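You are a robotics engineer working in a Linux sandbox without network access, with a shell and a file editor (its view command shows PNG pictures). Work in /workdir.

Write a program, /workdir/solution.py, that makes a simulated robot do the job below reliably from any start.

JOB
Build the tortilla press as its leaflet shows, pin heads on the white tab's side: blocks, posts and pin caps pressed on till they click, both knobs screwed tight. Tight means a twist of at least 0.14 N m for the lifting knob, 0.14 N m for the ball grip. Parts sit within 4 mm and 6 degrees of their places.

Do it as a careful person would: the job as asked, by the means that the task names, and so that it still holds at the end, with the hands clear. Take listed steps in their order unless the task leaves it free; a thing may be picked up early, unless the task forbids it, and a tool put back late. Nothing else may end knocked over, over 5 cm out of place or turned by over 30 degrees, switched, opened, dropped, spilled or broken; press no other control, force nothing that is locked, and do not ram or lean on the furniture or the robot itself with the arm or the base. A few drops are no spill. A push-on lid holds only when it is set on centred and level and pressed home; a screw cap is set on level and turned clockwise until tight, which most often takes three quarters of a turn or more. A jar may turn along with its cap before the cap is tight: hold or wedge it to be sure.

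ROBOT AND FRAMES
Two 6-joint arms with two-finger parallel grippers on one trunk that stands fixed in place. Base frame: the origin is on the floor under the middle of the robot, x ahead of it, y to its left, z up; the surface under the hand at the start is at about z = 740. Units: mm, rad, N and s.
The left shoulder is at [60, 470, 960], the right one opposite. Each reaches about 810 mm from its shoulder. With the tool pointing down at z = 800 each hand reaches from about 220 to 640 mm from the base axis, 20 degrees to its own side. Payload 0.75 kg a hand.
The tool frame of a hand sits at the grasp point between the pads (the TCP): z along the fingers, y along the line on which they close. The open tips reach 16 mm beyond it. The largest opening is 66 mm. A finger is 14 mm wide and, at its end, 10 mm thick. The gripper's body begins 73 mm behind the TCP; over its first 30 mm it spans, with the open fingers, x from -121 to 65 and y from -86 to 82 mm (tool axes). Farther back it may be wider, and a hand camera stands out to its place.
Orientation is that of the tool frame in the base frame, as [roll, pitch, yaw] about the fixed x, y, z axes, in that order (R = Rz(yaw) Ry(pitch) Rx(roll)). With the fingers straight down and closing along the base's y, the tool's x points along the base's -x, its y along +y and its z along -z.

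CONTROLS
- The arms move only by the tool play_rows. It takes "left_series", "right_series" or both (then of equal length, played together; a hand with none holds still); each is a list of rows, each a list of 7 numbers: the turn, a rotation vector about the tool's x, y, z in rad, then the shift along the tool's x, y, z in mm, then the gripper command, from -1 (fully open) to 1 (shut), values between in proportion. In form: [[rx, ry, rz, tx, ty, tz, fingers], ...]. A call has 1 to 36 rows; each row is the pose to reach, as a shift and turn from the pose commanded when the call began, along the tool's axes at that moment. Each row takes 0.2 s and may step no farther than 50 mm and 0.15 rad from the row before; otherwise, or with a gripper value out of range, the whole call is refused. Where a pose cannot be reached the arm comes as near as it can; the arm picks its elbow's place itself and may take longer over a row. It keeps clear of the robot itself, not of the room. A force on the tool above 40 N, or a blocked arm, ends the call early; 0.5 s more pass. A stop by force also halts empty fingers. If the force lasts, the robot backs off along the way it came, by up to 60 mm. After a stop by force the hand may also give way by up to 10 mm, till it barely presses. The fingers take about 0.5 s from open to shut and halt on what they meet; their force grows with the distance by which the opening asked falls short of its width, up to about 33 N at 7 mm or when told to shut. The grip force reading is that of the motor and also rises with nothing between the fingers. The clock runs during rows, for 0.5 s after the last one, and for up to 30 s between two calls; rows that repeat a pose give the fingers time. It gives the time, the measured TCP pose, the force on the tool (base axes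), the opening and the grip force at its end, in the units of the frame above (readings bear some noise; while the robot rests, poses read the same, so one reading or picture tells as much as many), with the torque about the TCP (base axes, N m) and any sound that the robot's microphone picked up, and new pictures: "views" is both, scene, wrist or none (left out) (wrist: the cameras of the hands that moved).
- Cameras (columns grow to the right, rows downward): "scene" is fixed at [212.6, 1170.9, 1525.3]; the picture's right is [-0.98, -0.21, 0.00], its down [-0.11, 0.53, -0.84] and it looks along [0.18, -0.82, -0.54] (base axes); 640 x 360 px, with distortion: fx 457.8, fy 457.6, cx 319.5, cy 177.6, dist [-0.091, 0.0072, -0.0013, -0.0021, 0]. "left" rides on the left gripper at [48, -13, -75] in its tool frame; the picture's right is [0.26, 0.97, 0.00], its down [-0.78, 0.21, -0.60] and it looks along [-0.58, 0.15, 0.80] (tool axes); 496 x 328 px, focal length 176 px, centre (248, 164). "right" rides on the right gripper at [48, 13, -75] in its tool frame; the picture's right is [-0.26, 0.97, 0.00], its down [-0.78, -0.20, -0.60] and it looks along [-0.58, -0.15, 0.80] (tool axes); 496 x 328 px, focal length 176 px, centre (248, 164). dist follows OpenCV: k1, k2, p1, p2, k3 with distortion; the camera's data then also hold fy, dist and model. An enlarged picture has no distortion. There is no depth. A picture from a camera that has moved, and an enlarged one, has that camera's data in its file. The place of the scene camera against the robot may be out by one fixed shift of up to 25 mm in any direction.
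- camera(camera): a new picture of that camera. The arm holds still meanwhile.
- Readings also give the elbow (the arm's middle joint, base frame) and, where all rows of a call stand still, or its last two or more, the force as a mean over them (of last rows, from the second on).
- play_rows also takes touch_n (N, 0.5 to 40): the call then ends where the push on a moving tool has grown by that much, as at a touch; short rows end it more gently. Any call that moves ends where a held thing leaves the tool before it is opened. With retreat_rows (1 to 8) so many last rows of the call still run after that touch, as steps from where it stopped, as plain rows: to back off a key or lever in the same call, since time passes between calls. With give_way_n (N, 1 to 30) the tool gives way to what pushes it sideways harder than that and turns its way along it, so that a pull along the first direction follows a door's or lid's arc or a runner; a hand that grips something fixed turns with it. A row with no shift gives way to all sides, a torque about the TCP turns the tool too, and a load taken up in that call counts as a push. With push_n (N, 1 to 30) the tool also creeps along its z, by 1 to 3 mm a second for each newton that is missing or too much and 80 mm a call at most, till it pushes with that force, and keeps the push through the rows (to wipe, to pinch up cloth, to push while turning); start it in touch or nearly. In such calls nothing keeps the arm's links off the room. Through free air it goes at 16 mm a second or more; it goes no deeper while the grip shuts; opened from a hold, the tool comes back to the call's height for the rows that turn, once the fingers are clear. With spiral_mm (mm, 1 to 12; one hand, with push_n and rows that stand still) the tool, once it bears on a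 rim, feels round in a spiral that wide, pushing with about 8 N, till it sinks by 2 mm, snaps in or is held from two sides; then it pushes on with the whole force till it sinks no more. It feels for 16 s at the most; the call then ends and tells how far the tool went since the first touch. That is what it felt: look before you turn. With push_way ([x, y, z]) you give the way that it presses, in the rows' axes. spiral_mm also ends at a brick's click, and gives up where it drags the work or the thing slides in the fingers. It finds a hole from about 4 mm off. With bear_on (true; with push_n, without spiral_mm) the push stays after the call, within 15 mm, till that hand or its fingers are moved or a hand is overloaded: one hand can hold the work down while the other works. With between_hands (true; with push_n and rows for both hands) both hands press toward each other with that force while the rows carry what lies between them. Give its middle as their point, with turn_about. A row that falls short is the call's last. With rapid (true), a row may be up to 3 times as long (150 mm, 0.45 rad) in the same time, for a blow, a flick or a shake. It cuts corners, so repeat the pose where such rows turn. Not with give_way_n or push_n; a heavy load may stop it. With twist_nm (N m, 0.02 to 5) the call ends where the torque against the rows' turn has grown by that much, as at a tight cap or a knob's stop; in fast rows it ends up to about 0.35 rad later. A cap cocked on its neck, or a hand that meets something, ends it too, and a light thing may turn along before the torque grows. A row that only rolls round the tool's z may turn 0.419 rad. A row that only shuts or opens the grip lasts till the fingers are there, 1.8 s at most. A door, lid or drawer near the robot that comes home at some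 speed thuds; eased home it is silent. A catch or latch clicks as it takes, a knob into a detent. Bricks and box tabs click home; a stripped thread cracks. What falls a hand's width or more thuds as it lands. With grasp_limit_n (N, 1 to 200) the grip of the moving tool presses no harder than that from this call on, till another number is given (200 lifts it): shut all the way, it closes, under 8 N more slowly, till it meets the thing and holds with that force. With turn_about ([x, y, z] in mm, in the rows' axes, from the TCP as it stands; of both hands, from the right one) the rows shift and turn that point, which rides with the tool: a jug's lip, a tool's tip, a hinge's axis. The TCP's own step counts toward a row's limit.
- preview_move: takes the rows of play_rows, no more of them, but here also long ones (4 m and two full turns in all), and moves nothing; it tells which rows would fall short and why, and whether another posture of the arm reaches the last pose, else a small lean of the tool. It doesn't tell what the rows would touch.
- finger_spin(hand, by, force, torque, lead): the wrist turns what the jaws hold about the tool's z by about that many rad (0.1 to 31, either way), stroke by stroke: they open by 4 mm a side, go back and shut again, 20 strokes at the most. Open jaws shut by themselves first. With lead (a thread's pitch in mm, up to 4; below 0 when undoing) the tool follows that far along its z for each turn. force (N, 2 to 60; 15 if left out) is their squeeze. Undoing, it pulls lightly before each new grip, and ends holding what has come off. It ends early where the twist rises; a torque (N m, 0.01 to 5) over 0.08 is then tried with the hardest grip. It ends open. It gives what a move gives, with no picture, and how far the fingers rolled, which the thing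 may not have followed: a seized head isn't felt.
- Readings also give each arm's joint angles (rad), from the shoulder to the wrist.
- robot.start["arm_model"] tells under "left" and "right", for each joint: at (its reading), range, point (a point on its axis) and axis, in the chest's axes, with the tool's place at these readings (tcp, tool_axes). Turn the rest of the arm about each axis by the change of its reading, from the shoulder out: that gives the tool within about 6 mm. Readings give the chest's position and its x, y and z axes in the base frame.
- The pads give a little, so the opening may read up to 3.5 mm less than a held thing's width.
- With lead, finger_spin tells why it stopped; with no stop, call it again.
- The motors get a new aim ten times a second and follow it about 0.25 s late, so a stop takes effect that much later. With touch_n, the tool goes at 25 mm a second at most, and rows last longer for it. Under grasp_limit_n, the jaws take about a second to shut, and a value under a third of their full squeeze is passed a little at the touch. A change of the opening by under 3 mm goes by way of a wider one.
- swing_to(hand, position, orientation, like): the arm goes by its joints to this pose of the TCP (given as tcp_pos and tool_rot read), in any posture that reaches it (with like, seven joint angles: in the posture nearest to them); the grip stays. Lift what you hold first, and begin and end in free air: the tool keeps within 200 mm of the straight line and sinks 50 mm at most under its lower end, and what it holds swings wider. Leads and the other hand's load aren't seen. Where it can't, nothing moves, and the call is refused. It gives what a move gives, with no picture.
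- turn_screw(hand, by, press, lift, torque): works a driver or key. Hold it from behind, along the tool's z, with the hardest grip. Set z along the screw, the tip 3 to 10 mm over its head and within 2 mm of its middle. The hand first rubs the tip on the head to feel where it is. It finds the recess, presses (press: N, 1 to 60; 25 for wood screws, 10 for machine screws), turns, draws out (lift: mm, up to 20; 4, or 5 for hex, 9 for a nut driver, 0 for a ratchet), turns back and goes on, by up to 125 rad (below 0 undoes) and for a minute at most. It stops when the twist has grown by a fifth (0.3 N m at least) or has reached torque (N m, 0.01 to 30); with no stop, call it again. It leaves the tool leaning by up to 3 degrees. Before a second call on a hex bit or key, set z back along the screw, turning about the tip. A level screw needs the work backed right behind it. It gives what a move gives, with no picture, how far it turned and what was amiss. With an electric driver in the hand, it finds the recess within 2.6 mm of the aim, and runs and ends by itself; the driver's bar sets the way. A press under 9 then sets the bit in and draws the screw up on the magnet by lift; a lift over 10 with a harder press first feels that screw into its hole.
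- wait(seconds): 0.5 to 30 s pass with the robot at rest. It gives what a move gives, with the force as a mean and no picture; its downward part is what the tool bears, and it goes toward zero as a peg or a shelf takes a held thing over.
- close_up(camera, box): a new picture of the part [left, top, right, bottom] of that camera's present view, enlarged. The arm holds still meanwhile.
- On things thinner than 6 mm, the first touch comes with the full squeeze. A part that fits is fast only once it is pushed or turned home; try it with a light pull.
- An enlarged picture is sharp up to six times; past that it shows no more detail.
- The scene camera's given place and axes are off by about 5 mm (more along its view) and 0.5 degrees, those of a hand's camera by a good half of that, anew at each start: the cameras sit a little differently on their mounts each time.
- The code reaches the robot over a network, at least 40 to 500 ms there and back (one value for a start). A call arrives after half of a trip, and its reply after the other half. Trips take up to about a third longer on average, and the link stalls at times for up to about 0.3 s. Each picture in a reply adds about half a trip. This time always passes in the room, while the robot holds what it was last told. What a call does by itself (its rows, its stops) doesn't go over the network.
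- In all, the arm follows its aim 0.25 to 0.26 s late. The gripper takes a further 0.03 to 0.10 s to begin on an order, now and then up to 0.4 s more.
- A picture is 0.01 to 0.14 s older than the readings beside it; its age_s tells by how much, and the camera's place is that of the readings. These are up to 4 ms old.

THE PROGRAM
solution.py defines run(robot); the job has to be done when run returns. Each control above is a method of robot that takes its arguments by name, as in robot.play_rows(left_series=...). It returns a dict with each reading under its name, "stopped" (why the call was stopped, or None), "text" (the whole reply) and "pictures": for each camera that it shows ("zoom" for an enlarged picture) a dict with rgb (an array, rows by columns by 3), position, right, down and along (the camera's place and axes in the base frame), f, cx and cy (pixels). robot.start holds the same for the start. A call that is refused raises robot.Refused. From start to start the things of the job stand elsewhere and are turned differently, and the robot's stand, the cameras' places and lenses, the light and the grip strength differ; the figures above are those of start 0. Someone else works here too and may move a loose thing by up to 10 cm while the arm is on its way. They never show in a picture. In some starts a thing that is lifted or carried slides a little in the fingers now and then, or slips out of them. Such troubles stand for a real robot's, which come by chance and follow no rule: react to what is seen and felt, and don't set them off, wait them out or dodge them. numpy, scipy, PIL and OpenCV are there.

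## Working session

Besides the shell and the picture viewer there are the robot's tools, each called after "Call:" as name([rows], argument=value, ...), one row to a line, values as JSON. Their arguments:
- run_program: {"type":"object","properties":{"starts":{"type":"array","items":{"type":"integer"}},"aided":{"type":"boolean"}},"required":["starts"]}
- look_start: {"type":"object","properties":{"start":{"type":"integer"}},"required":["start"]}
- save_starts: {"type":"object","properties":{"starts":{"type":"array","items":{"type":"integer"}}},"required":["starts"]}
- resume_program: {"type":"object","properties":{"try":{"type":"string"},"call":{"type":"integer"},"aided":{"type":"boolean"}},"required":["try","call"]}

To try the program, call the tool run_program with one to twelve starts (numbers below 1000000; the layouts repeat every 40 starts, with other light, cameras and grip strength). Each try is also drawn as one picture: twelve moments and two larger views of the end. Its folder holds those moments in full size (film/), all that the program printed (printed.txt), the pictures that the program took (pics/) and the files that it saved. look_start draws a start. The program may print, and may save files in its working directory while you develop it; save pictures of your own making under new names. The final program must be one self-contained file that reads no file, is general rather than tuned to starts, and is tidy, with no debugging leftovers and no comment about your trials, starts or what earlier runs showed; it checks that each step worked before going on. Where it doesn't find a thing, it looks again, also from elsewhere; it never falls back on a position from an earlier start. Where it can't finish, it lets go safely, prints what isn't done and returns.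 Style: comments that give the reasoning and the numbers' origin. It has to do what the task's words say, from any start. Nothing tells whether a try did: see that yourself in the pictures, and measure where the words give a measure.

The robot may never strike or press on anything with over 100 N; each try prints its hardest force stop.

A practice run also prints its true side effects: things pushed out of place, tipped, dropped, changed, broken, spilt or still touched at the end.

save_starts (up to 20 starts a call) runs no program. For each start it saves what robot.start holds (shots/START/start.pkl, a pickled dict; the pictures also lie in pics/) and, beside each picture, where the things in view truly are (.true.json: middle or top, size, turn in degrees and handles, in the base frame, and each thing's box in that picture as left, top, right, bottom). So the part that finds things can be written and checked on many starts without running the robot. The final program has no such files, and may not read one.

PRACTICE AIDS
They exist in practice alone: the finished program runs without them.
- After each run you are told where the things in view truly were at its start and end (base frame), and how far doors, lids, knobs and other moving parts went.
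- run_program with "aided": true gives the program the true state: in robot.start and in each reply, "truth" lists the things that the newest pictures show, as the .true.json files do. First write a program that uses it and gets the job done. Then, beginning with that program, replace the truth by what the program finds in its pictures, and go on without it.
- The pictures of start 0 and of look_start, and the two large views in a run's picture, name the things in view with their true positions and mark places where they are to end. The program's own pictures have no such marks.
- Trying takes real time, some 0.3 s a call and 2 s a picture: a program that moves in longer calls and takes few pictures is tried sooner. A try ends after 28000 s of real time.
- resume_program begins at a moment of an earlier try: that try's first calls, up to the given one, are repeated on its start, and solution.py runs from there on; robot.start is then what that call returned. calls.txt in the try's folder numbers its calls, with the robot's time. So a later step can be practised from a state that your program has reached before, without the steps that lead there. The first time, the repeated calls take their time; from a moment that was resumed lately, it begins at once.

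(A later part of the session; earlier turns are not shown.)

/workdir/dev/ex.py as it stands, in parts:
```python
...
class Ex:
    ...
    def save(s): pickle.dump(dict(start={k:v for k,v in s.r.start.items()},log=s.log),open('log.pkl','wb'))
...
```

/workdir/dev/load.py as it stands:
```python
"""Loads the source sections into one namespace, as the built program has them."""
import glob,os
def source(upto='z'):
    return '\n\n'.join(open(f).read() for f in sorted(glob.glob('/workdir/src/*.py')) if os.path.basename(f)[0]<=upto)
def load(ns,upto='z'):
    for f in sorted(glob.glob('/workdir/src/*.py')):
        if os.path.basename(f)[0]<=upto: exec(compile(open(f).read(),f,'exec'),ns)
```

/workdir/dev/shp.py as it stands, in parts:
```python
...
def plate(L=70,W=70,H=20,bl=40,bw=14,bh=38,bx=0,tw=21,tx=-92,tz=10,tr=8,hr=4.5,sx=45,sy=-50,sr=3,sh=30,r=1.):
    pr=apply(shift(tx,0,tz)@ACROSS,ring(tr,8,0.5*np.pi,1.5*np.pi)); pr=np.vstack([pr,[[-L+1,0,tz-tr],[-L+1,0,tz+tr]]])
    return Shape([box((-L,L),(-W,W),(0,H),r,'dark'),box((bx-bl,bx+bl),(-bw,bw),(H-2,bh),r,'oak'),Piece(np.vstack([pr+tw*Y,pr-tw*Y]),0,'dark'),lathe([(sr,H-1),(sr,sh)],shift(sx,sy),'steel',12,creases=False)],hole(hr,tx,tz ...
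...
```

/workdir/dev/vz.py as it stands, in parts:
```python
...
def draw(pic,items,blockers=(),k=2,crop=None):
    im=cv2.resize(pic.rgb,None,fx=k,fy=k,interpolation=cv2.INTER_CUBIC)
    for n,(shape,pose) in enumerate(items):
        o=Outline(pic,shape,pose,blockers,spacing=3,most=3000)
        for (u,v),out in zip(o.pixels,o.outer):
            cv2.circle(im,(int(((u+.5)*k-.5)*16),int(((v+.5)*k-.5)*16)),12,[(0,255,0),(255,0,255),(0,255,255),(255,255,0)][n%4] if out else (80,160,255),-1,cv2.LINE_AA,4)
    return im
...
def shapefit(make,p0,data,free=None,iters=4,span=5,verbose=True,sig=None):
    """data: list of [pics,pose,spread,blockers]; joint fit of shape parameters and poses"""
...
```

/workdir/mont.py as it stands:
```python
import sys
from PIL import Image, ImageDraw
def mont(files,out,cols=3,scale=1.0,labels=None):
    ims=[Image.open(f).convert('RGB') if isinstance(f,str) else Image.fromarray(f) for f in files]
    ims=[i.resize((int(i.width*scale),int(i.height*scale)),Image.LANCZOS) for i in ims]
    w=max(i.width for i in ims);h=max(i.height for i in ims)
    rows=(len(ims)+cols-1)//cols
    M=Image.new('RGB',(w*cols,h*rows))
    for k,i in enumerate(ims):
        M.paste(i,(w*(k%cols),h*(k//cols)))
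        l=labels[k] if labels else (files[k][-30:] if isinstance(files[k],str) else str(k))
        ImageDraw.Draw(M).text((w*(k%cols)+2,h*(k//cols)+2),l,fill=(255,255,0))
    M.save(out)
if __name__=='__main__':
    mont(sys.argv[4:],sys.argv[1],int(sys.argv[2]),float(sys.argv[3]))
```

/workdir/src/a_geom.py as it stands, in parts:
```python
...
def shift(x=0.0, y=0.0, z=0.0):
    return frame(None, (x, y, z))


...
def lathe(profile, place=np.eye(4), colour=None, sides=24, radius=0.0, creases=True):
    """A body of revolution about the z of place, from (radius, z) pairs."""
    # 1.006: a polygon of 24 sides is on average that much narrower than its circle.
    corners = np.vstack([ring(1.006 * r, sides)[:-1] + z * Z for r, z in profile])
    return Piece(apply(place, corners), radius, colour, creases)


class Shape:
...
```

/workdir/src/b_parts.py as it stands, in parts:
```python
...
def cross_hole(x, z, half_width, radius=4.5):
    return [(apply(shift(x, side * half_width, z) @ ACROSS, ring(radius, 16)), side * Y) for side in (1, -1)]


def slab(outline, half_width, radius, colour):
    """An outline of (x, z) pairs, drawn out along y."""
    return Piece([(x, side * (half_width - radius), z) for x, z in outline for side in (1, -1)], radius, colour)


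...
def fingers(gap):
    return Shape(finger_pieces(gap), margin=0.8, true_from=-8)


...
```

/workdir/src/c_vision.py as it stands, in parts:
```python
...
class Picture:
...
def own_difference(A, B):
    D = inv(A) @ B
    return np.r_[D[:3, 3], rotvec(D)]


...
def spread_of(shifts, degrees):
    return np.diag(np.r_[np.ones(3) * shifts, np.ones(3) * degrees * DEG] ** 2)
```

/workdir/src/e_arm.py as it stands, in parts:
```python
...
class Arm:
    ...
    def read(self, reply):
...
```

View /workdir/v/a.png

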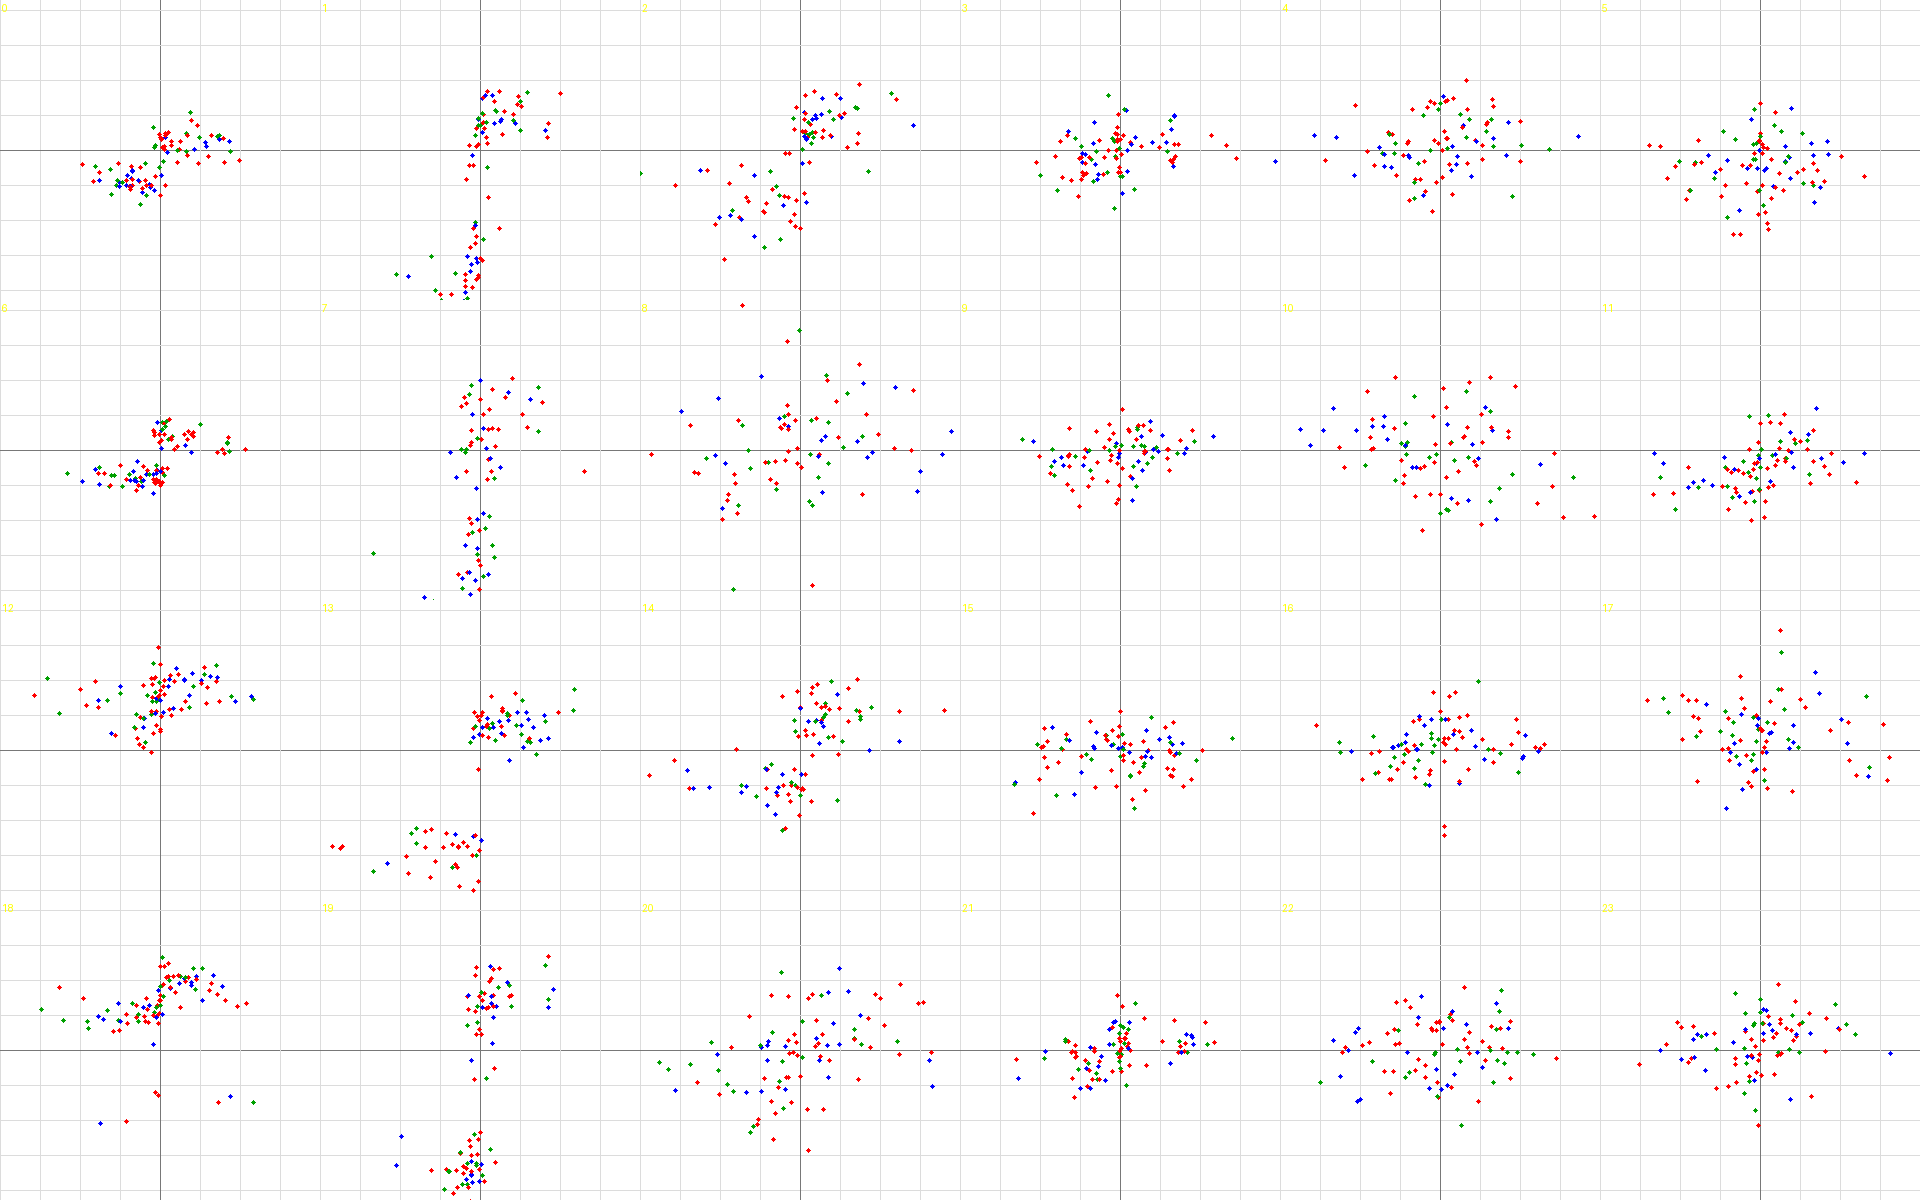

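```bash
cd /workdir; cat > dev/an14.py <<'E'
import sys; sys.path.insert(0,'/workdir/dev')
from harness import *
for d in ('runs/012_start1','runs/012_start3'):
    D=pickle.load(open(d+'/servo.pkl','rb'))
    for half in (D[:90],D[90:]):
        q=np.array([r['q'] for r in half]); raw=np.array([r['raw'] for r in half]); e=np.array([r['c']-r['q']-r['sag']+r['strain'] for r in half])
        print(q.mean(0),'raw-ik',((raw-q).mean(0)*1000),((raw-q).std(0)*1000),'felt err',e.mean(0)*1000,e.std(0)*1000)
print(np.unique(raw[:,0]))
E
python3 dev/an14.py
cat > dev/shp2.py <<'E'
import sys; sys.path.insert(0,'/workdir/dev')
from vz import *
import shp
from PIL import Image
def picture(run,n,tint):
    f=glob.glob(f'{run}/pics/{n:03d}_zoom.png')[0]; j=json.load(open(f[:-4]+'.json')); j['rgb']=np.array(Image.open(f).convert('RGB')); return Picture(j,tint)
def dataset(runs,kind,S,least=0.3):
    """pictures taken from one place are fitted together"""
    out=[]
    for run in runs:
        F=[f for f in pickle.load(open(run+'/fits.pkl','rb')) if f['kind']==kind]; groups=[]
        for f in F:
            if groups and np.linalg.norm(own_difference(groups[-1][0]['guess'],f['guess'])[:3])<15 and np.linalg.norm(own_difference(groups[-1][0]['guess'],f['guess'])[3:])<.1: groups[-1].append(f)
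            else: groups.append([f])
        for g in groups:
            pics=[picture(run,*f['pics'][0][:2]) for f in g]; f=g[0]
            bl=[(fingers(round(f['gap'])),f['bl'][0][1])]+[(SHAPES[k],T) for k,T in f['bl'][1:] if k!='rest']
            sp=spread_of(2,1); fit=Fit(pics,S,f['pose'],sp,bl,slide=False)
            if fit.support>least: out.append([pics,fit.pose,sp,bl])
    return out
def show(data,S,out='v/a.png',cols=4,scale=0.48,pick=None):
    ims=[draw(p,[(S,d[1])],d[3]) for d in data for p in d[0]]
    mont(ims if pick is None else [ims[i] for i in pick],out,cols,scale)
if __name__=='__main__':
    print(open(glob.glob('keep_011_1/pics/004_zoom.json')[0]).read()[:300])
    d=dataset(['keep_011_1'],'plate',shp.plate()); show(d,shp.plate())
E
python3 dev/shp2.py
```

```text
[ 0.67  0.45  1.7  -0.    0.97  0.67] raw-ik [-0.23  0.25 -0.31  0.46  0.42 -1.07] [0.64 0.8  1.   0.87 1.15 1.19] felt err [-2.25 -1.98 -0.86 -0.47  0.84 -2.1 ] [4.1  2.81 3.38 2.73 4.33 4.31]
[0.88 0.92 0.83 0.01 1.38 0.9 ] raw-ik [-0.19  0.23 -0.4   0.69  0.47 -0.98] [0.66 0.99 1.79 0.79 1.48 0.82] felt err [-1.08 -2.57  2.72 -0.65 -0.83 -2.2 ] [4.54 4.75 6.99 2.47 6.16 3.2 ]
[ 0.56  0.15  2.19 -0.01  0.78  0.55] raw-ik [ 0.04  0.29 -0.09  0.4   0.38 -1.12] [0.76 0.8  0.89 1.01 1.06 1.23] felt err [ 7.39 -1.93  0.4  -0.57  0.59  2.64] [3.43 2.39 3.04 2.97 3.43 4.83]
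[ 0.91  0.64  1.16 -0.01  1.35  0.9 ] raw-ik [-0.14  0.21 -0.26  0.78  0.42 -1.15] [0.6  0.9  1.3  0.93 1.24 1.06] felt err [ 6.55  0.1   0.76 -0.22 -0.32  0.73] [5.31 3.19 4.38 2.5  4.02 3.72]
[0.89 0.89 0.89 0.89 0.89 0.89 0.9  0.9  0.9  0.9  0.9  0.9  0.91 0.91 0.91 0.91 0.92 0.92 0.92 0.92 0.92 0.92 0.93 0.93 0.93 0.93 0.93 0.93]
{"position": [473.3, 123.1, 935.2], "right": [0.2609, -0.9654, 0.0071], "down": [-0.7793, -0.2063, 0.5918], "along": [-0.5698, -0.1599, -0.806], "f": 438.2, "cx": 265.2, "cy": 218.8, "age_s": 0.04}Traceback (most recent call last):
  File "/workdir/dev/shp2.py", line 26, in <module>
    d=dataset(['keep_011_1'],'plate',shp.plate()); show(d,shp.plate())
  File "/workdir/dev/shp2.py", line 16, in dataset
    pics=[picture(run,*f['pics'][0][:2]) for f in g]; f=g[0]
          ~~~~~~~^^^^^^^^^^^^^^^^^^^^^^^
  File "/workdir/dev/shp2.py", line 6, in picture
    f=glob.glob(f'{run}/pics/{n:03d}_zoom.png')[0]; j=json.load(open(f[:-4]+'.json')); j['rgb']=np.array(Image.open(f).convert('RGB')); return Picture(j,tint)
      ~~~~~~~~~~~~~~~~~~~~~~~~~~~~~~~~~~~~~~~~~^^^
IndexError: list index out of range
```

View /workdir/v/a.png

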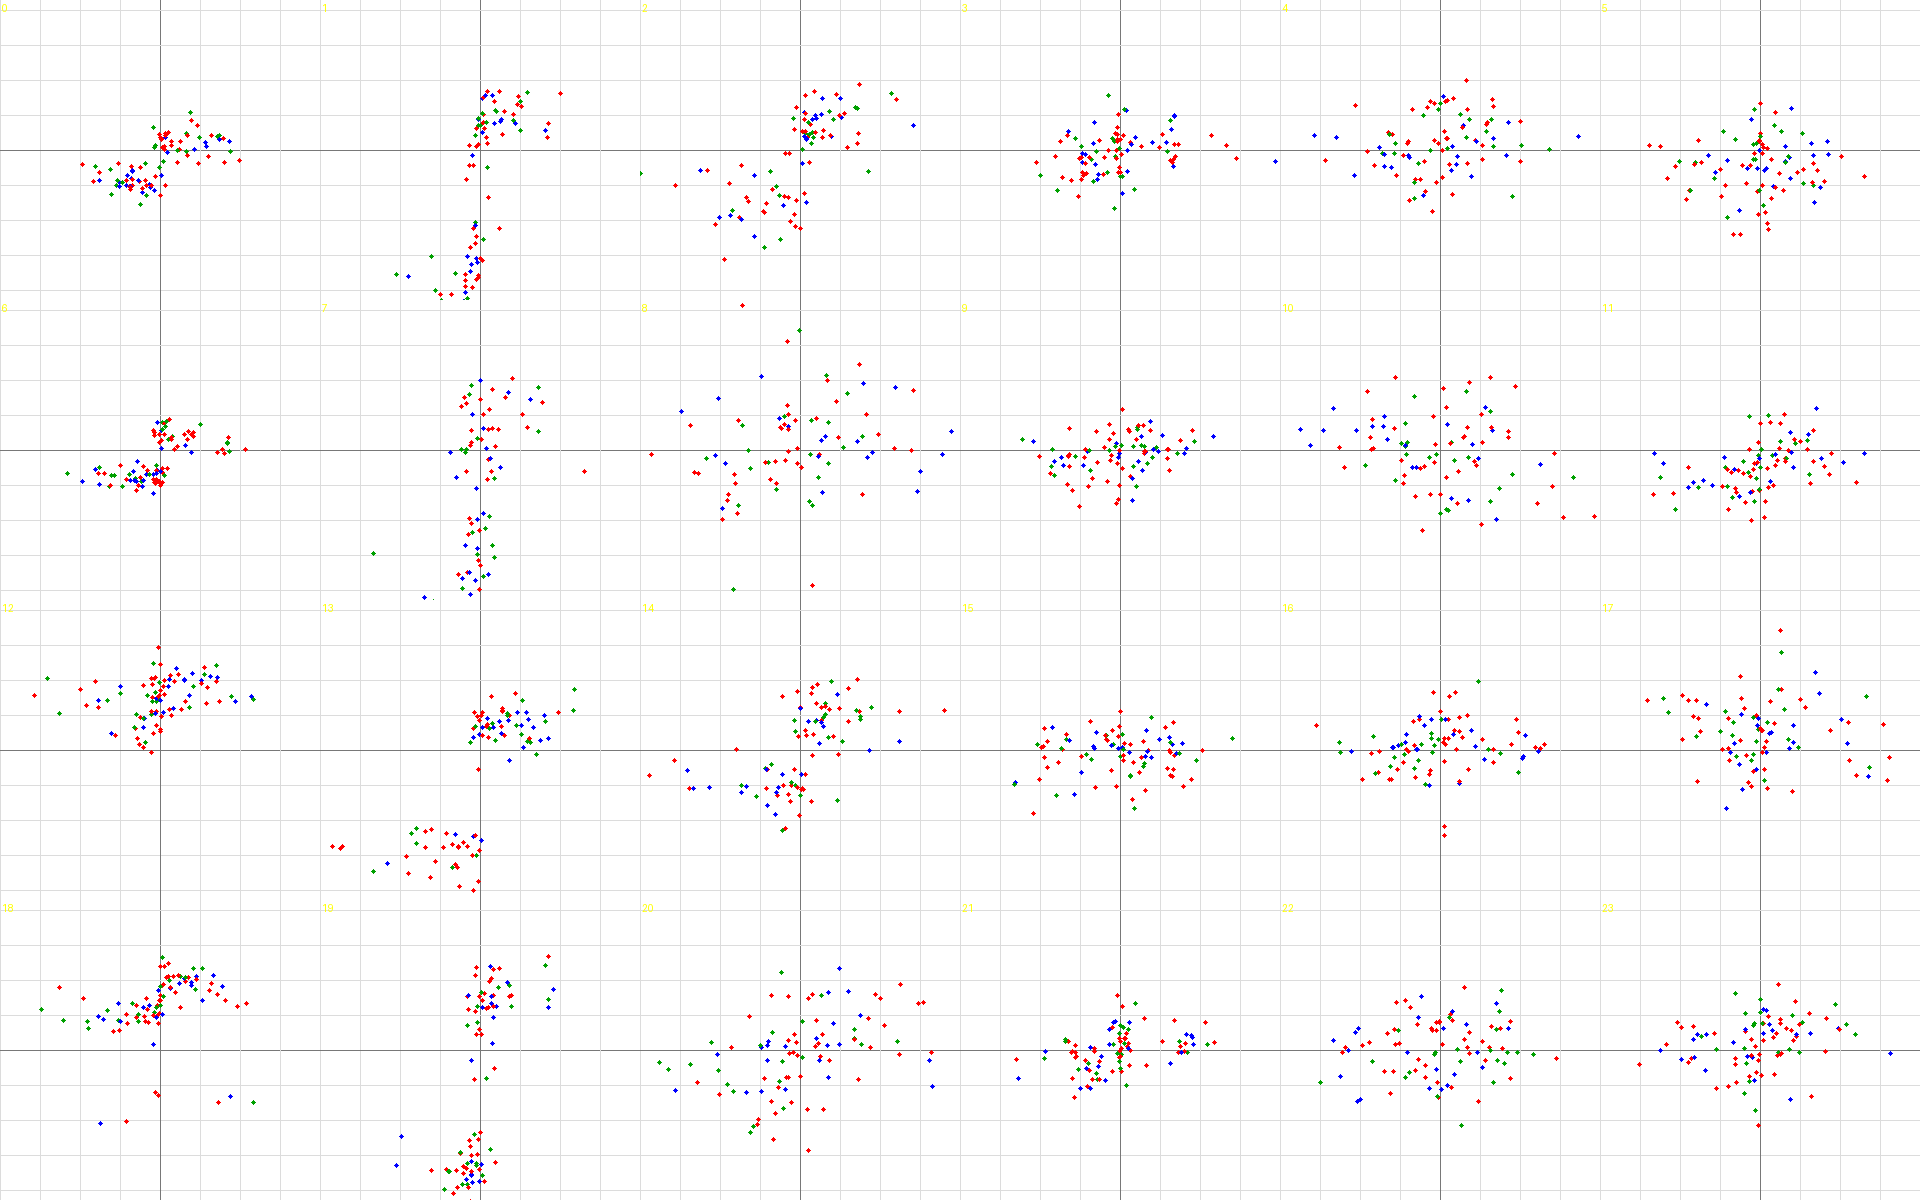

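```bash
cd /workdir; ls keep_011_1/pics | grep png | tr '\n' ' ' | cut -c1-1200; echo; ls keep_011_1/ov | tr '\n' ' ' | cut -c1-900; echo; head -5 keep_011_1/calls.txt; ls keep_011_1
```

```text
000_left.png 000_right.png 000_scene.png 004_zoom.png 005_zoom.png 006_zoom.png 007_zoom.png 009_zoom.png 010_zoom.png 011_zoom.png 014_zoom.png 015_zoom.png 016_zoom.png 018_zoom.png 019_zoom.png 020_zoom.png 023_zoom.png 024_zoom.png 025_zoom.png 028_zoom.png 029_zoom.png 030_zoom.png 055_zoom.png 056_zoom.png 057_zoom.png 059_zoom.png 060_zoom.png 062_zoom.png 064_zoom.png 065_zoom.png 066_zoom.png 069_zoom.png 070_zoom.png 071_zoom.png 073_zoom.png 074_zoom.png 075_zoom.png 078_zoom.png 079_zoom.png 080_zoom.png 105_zoom.png 106_zoom.png 108_zoom.png 109_zoom.png 112_zoom.png 113_zoom.png 115_zoom.png 116_zoom.png 119_zoom.png 120_zoom.png 122_zoom.png 123_zoom.png 147_zoom.png 148_zoom.png 149_zoom.png 151_zoom.png 152_zoom.png 153_zoom.png 155_zoom.png 156_zoom.png 157_zoom.png 160_zoom.png 161_zoom.png 162_zoom.png 164_zoom.png 165_zoom.png 166_zoom.png 168_zoom.png 169_zoom.png 170_zoom.png 

0003_fingers.jpg 0004_base.jpg 0005_base.jpg 0006_base.jpg 0008_base.jpg 0009_base.jpg 0010_base.jpg 0012_base.jpg 0013_base.jpg 0014_base.jpg 0016_base.jpg 0017_base.jpg 0018_base.jpg 0020_base.jpg 0021_base.jpg 0022_base.jpg 0024_base.jpg 0025_base.jpg 0026_base.jpg 0046_plate.jpg 0047_plate.jpg 0048_plate.jpg 0050_plate.jpg 0051_plate.jpg 0052_plate.jpg 0054_plate.jpg 0055_plate.jpg 0056_plate.jpg 0058_plate.jpg 0059_plate.jpg 0060_plate.jpg 0062_plate.jpg 0063_plate.jpg 0064_plate.jpg 0066_plate.jpg 0067_plate.jpg 0068_plate.jpg 0089_disc.jpg 0090_disc.jpg 0092_disc.jpg 0093_disc.jpg 0095_disc.jpg 0096_disc.jpg 0098_disc.jpg 0099_disc.jpg 0101_disc.jpg 0102_disc.jpg 0104_disc.jpg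 0105_disc.jpg 0125_lever.jpg 0126_lever.jpg 0127_lever.jpg 0129_lever.jpg 0130_lever.jpg 0131_lever.jpg 0133_lever.jpg 0134_lever.jpg 0135_lever.jpg 0137_lever.jpg 0138_lever.jpg 0139_lever.jpg 0141_lever.jp

1 2.4 s play_rows
2 8.5 s play_rows
3 8.6 s close_up
4 9.0 s close_up
5 9.3 s close_up
calls.txt
film
film.png
fits.pkl
ov
pics
printed.txt
solution.py
trace.txt
```

```bash
cd /workdir; python3 - <<'E'
s=open('dev/shp2.py').read()
s=s.replace('''f=glob.glob(f'{run}/pics/{n:03d}_zoom.png')[0];''','''ns=[int(l.split()[0]) for l in open(run+'/calls.txt') if 'close_up' in l]; f=sorted(glob.glob(f'{run}/pics/*_zoom.png'),key=lambda f:int(f.split('/')[-1][:-9]))[ns.index(n)];''')
s=s.replace('''    print(open(glob.glob('keep_011_1/pics/004_zoom.json')[0]).read()[:300])\n''','')
open('dev/shp2.py','w').write(s)
E
wc -l keep_011_1/calls.txt; rm v/a.png; python3 dev/shp2.py
```

```text
165 keep_011_1/calls.txt
```

View /workdir/v/a.png

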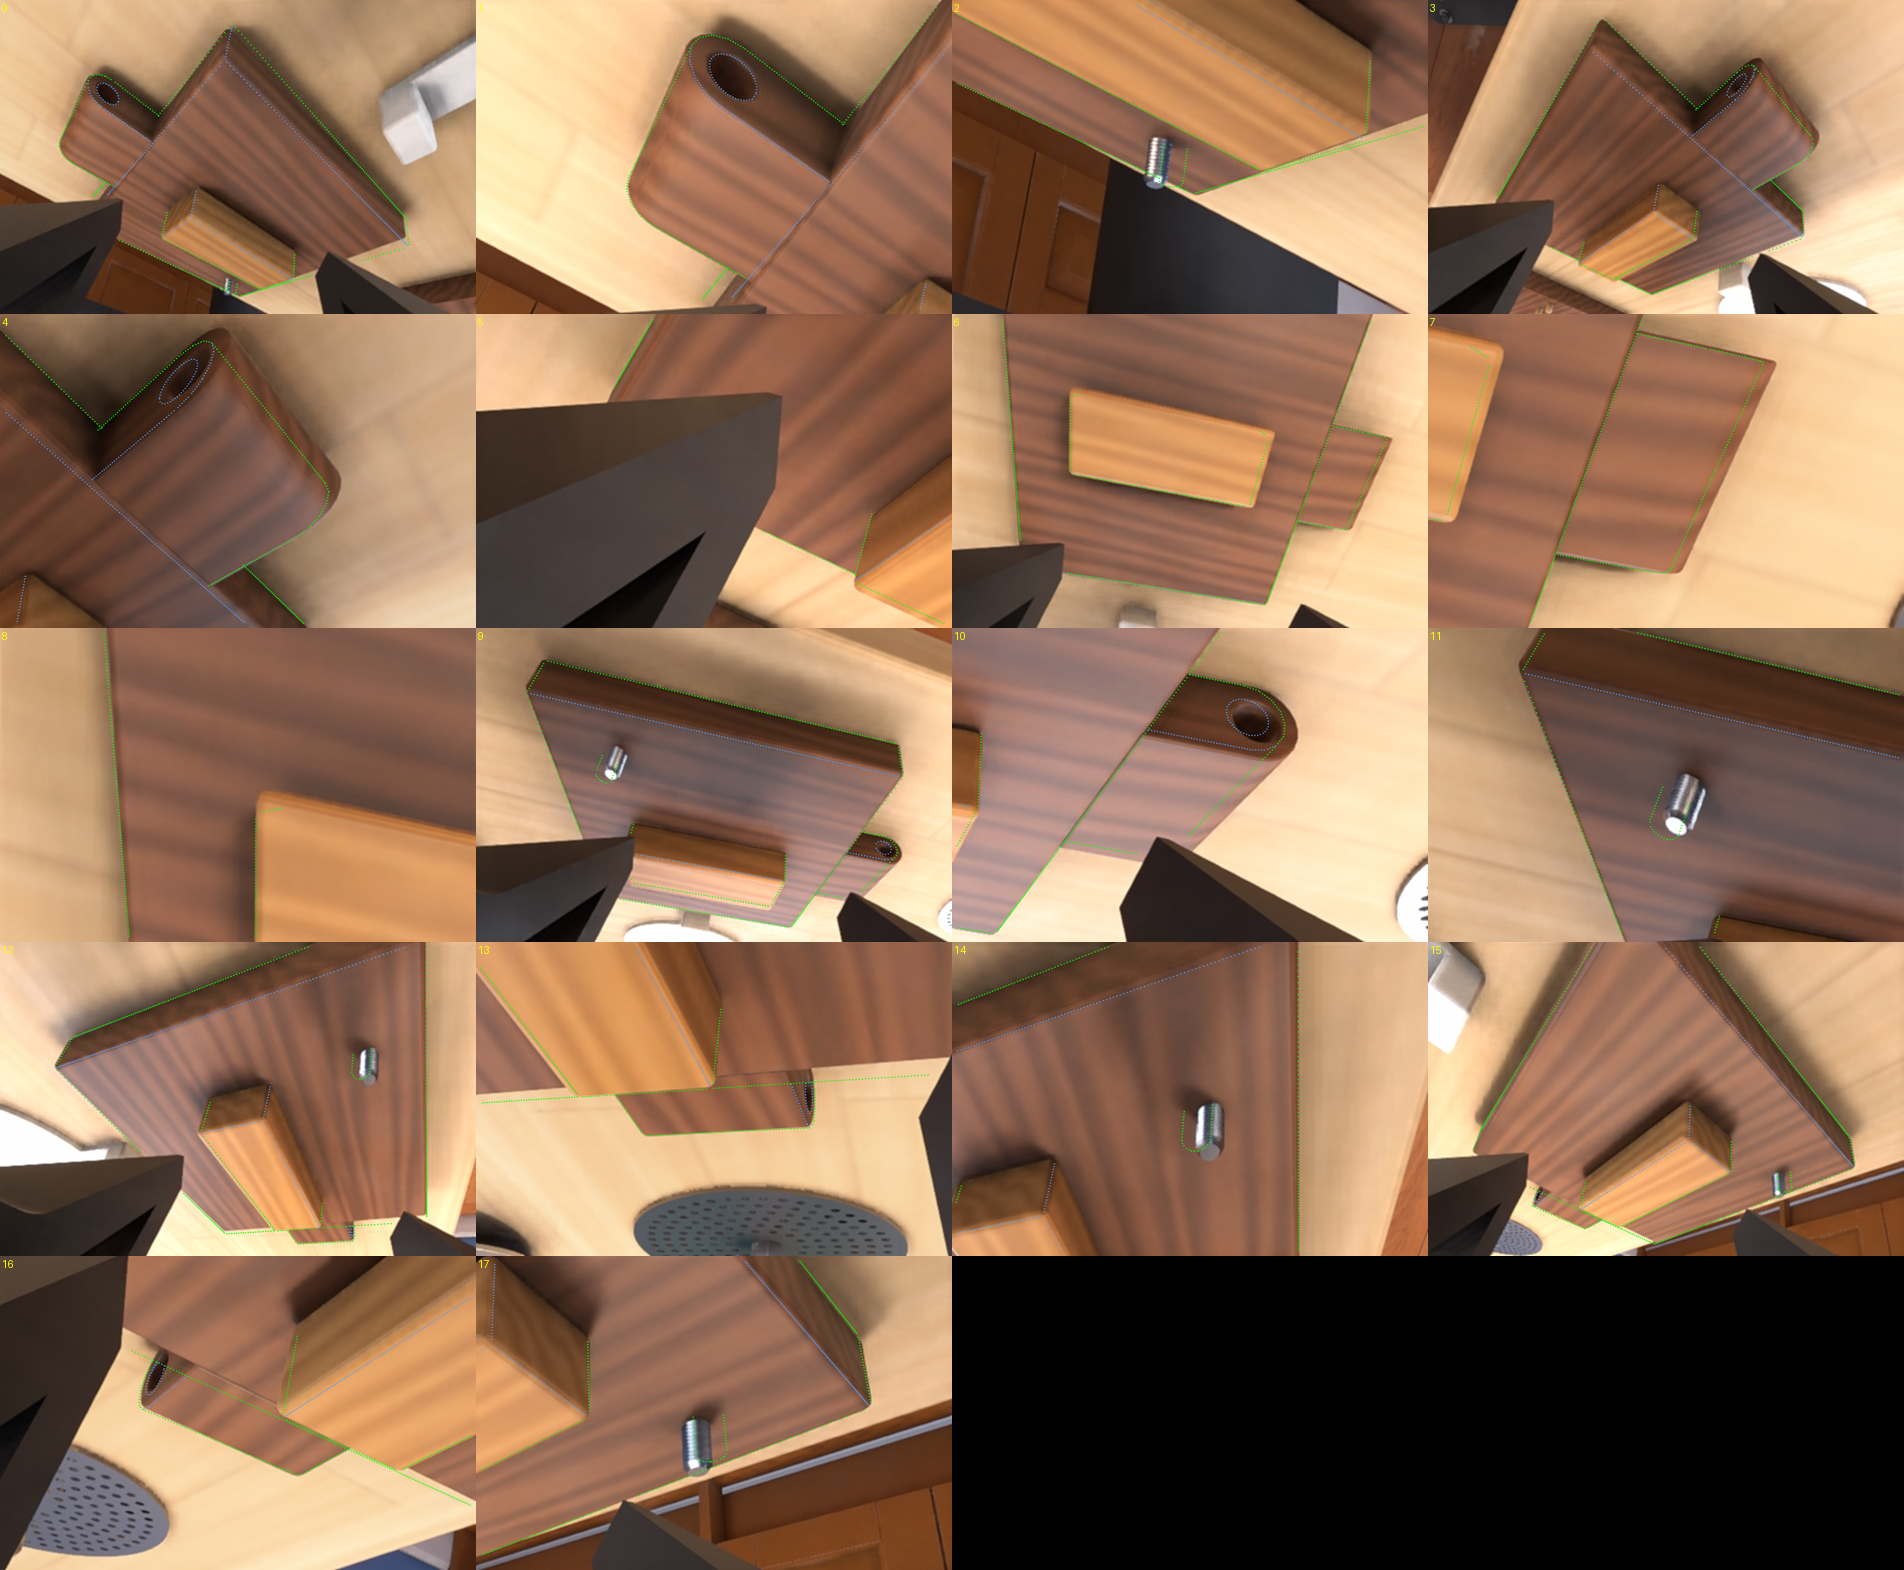

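```bash
cd /workdir; cat > dev/shp3.py <<'E'
from shp2 import *
def plate(L=68,W=70,H=20,bl=40,bw=14,bh=38,bx=0,tw=21,tx=-92,tz=10,tr=9.5,hr=4.5,sx=40,sy=-50,sr=3,sh=32,r=1.):
    return Shape([box((-L,L),(-W,W),(0,H),r,'dark'),box((bx-bl,bx+bl),(-bw,bw),(H-.5,bh),r,'oak'),slab(arc(tx,tz,tr,90,270)+[(-L+1,tz-tr),(-L+1,tz+tr)],tw,0,'dark'),lathe([(sr,H-1),(sr,sh)],shift(sx,sy),'steel',12,creases=False)],cross_hole(tx,tz,tw,hr))
def base(H=20,xa=80,xb=104,yp=19,yh=30,dr=2.9,dt=1.8,dz=28,dh=31,rr=65,rd=2,nw=12.5):
    ps=[box((-115,115),(-75,75),(0,H),1,'dark')]
    for x,y in [(xa,yp),(xb,yp),(-xa,yh),(-xb,yh)]:
        for s in (1,-1): ps.append(lathe([(dr,H-1),(dr,dz),(dt,dh)],shift(x,s*y),'dowel',12,creases=False))
    return Shape(ps)
def disc(R=64,t=3,nw=11,tw=11,ta=-96,tb=-80,H=22,r=1.5):
    return Shape([lathe([(R,0),(R,t)],colour='white',sides=48),box((-nw,nw),(ta+1,-62),(0,t-.4),0,'white'),box((-tw,tw),(ta,tb),(0,H),r,'white')])
def lever(L=112.5,W=10,H=20,hr=4.5,sx=-102.5,sr=3,sh=32,r=1.,hx=102.5):
    return Shape([slab(arc(L-H/2,H/2,H/2-r,-90,90)+[(-L+r,r),(-L+r,H-r)],W,r,'oak'),lathe([(sr,H-1),(sr,sh)],shift(sx,0),'steel',12,creases=False)],cross_hole(hx,H/2,W,hr))
def upright(H=26,hz=12,hr=4.5,r=1.,L=20,W=8): return Shape([box((-L,L),(-W,W),(0,H),r,'oak')],cross_hole(0,hz,W,hr))
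if __name__=='__main__':
  which=sys.argv[1]
  if which=='a':
    p=dict(L=68,H=20,bl=40,bw=14,bh=38,bx=0,tw=21,tx=-92,tz=10,tr=9.5,hr=4.5,sx=40,sy=-50,sr=3,sh=32)
    d=dataset(['keep_011_1'],'plate',plate(**p)); p=shapefit(plate,p,d,iters=6,span=8); show(d,plate(**p),pick=[0,1,4,9,10,11,14,17])
    p=dict(H=20,hr=4.5,sx=-102.5,sr=3,sh=32,hx=102.5,W=10)
    d=dataset(['keep_011_1'],'lever',lever(**p)); p=shapefit(lever,p,d,iters=5,span=8); show(d,lever(**p),'v/b.png')
  else:
    p=dict(t=3,nw=11,tw=11,ta=-96,tb=-80,H=22)
    d=dataset(['keep_011_1'],'disc',disc(**p)); p=shapefit(disc,p,d,iters=5,span=8); show(d,disc(**p),'v/c.png')
    for k,p in (('block',dict(H=26,hz=12,hr=4.5,W=8,r=1.)),('post',dict(H=65,hz=50,hr=4.5,W=8,r=1.))):
        d=dataset(['keep_011_2'],k,upright(**p)); p=shapefit(upright,p,d,iters=5,span=8); show(d,upright(**p),f'v/{k}.png',6,.32)
    p=dict(H=20,xa=80,xb=104,yp=19,yh=30,dr=2.9,dt=1.8,dz=28,dh=31)
    d=dataset(['keep_011_1'],'base',base(**p)); p=shapefit(base,p,d,iters=4,span=5); show(d,base(**p),'v/d.png')
E
python3 dev/shp3.py a > v/a.txt & python3 dev/shp3.py b; wait; cat v/a.txt; python3 - <<'E'
from PIL import Image
ims=[Image.open(f'/workdir/v/{k}.png') for k in ('a','block','post')]
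M=Image.new('RGB',(max(i.width for i in ims),sum(i.height for i in ims)));y=0
for i in ims: M.paste(i,(0,y)); y+=i.height
M.save('/workdir/v/e.png')
E
```

```text
t=3.96(0.05) nw=10.98(0.03) tw=11.04(0.04) ta=-96.65(0.06) tb=-81.39(0.11) H=21.40(0.09) support [0.64 0.68 0.76 0.96]
H=26.70(0.13) hz=12.35(0.14) hr=4.67(0.06) W=7.91(0.04) r=1.51(0.11) support [0.71 0.86 0.87 0.92]
H=65.23(0.30) hz=50.40(0.30) hr=5.03(0.07) W=7.95(0.05) r=0.90(0.28) support [0.79 0.85 0.88 0.94]
H=19.81(0.11) xa=80.06(0.06) xb=104.17(0.06) yp=19.05(0.03) yh=29.93(0.13) dr=2.98(0.02) dt=1.84(0.14) dz=28.38(0.16) dh=30.08(0.19) support [0.74 0.75 0.77 0.88]
L=68.64(0.05) H=19.85(0.06) bl=39.91(0.04) bw=14.77(0.02) bh=39.17(0.08) bx=0.12(0.04) tw=20.96(0.03) tx=-92.74(0.07) tz=10.16(0.08) tr=8.88(0.04) hr=4.94(0.05) sx=40.47(0.07) sy=-52.26(0.07) sr=2.89(0.05) sh=30.00(0.16) support [0.62 0.69 0.7  0.75]
H=19.82(0.13) hr=4.75(0.08) sx=-101.93(0.17) sr=2.96(0.12) sh=30.53(0.43) hx=102.53(0.14) W=9.96(0.03) support [0.8  0.83 0.83 0.91]
```

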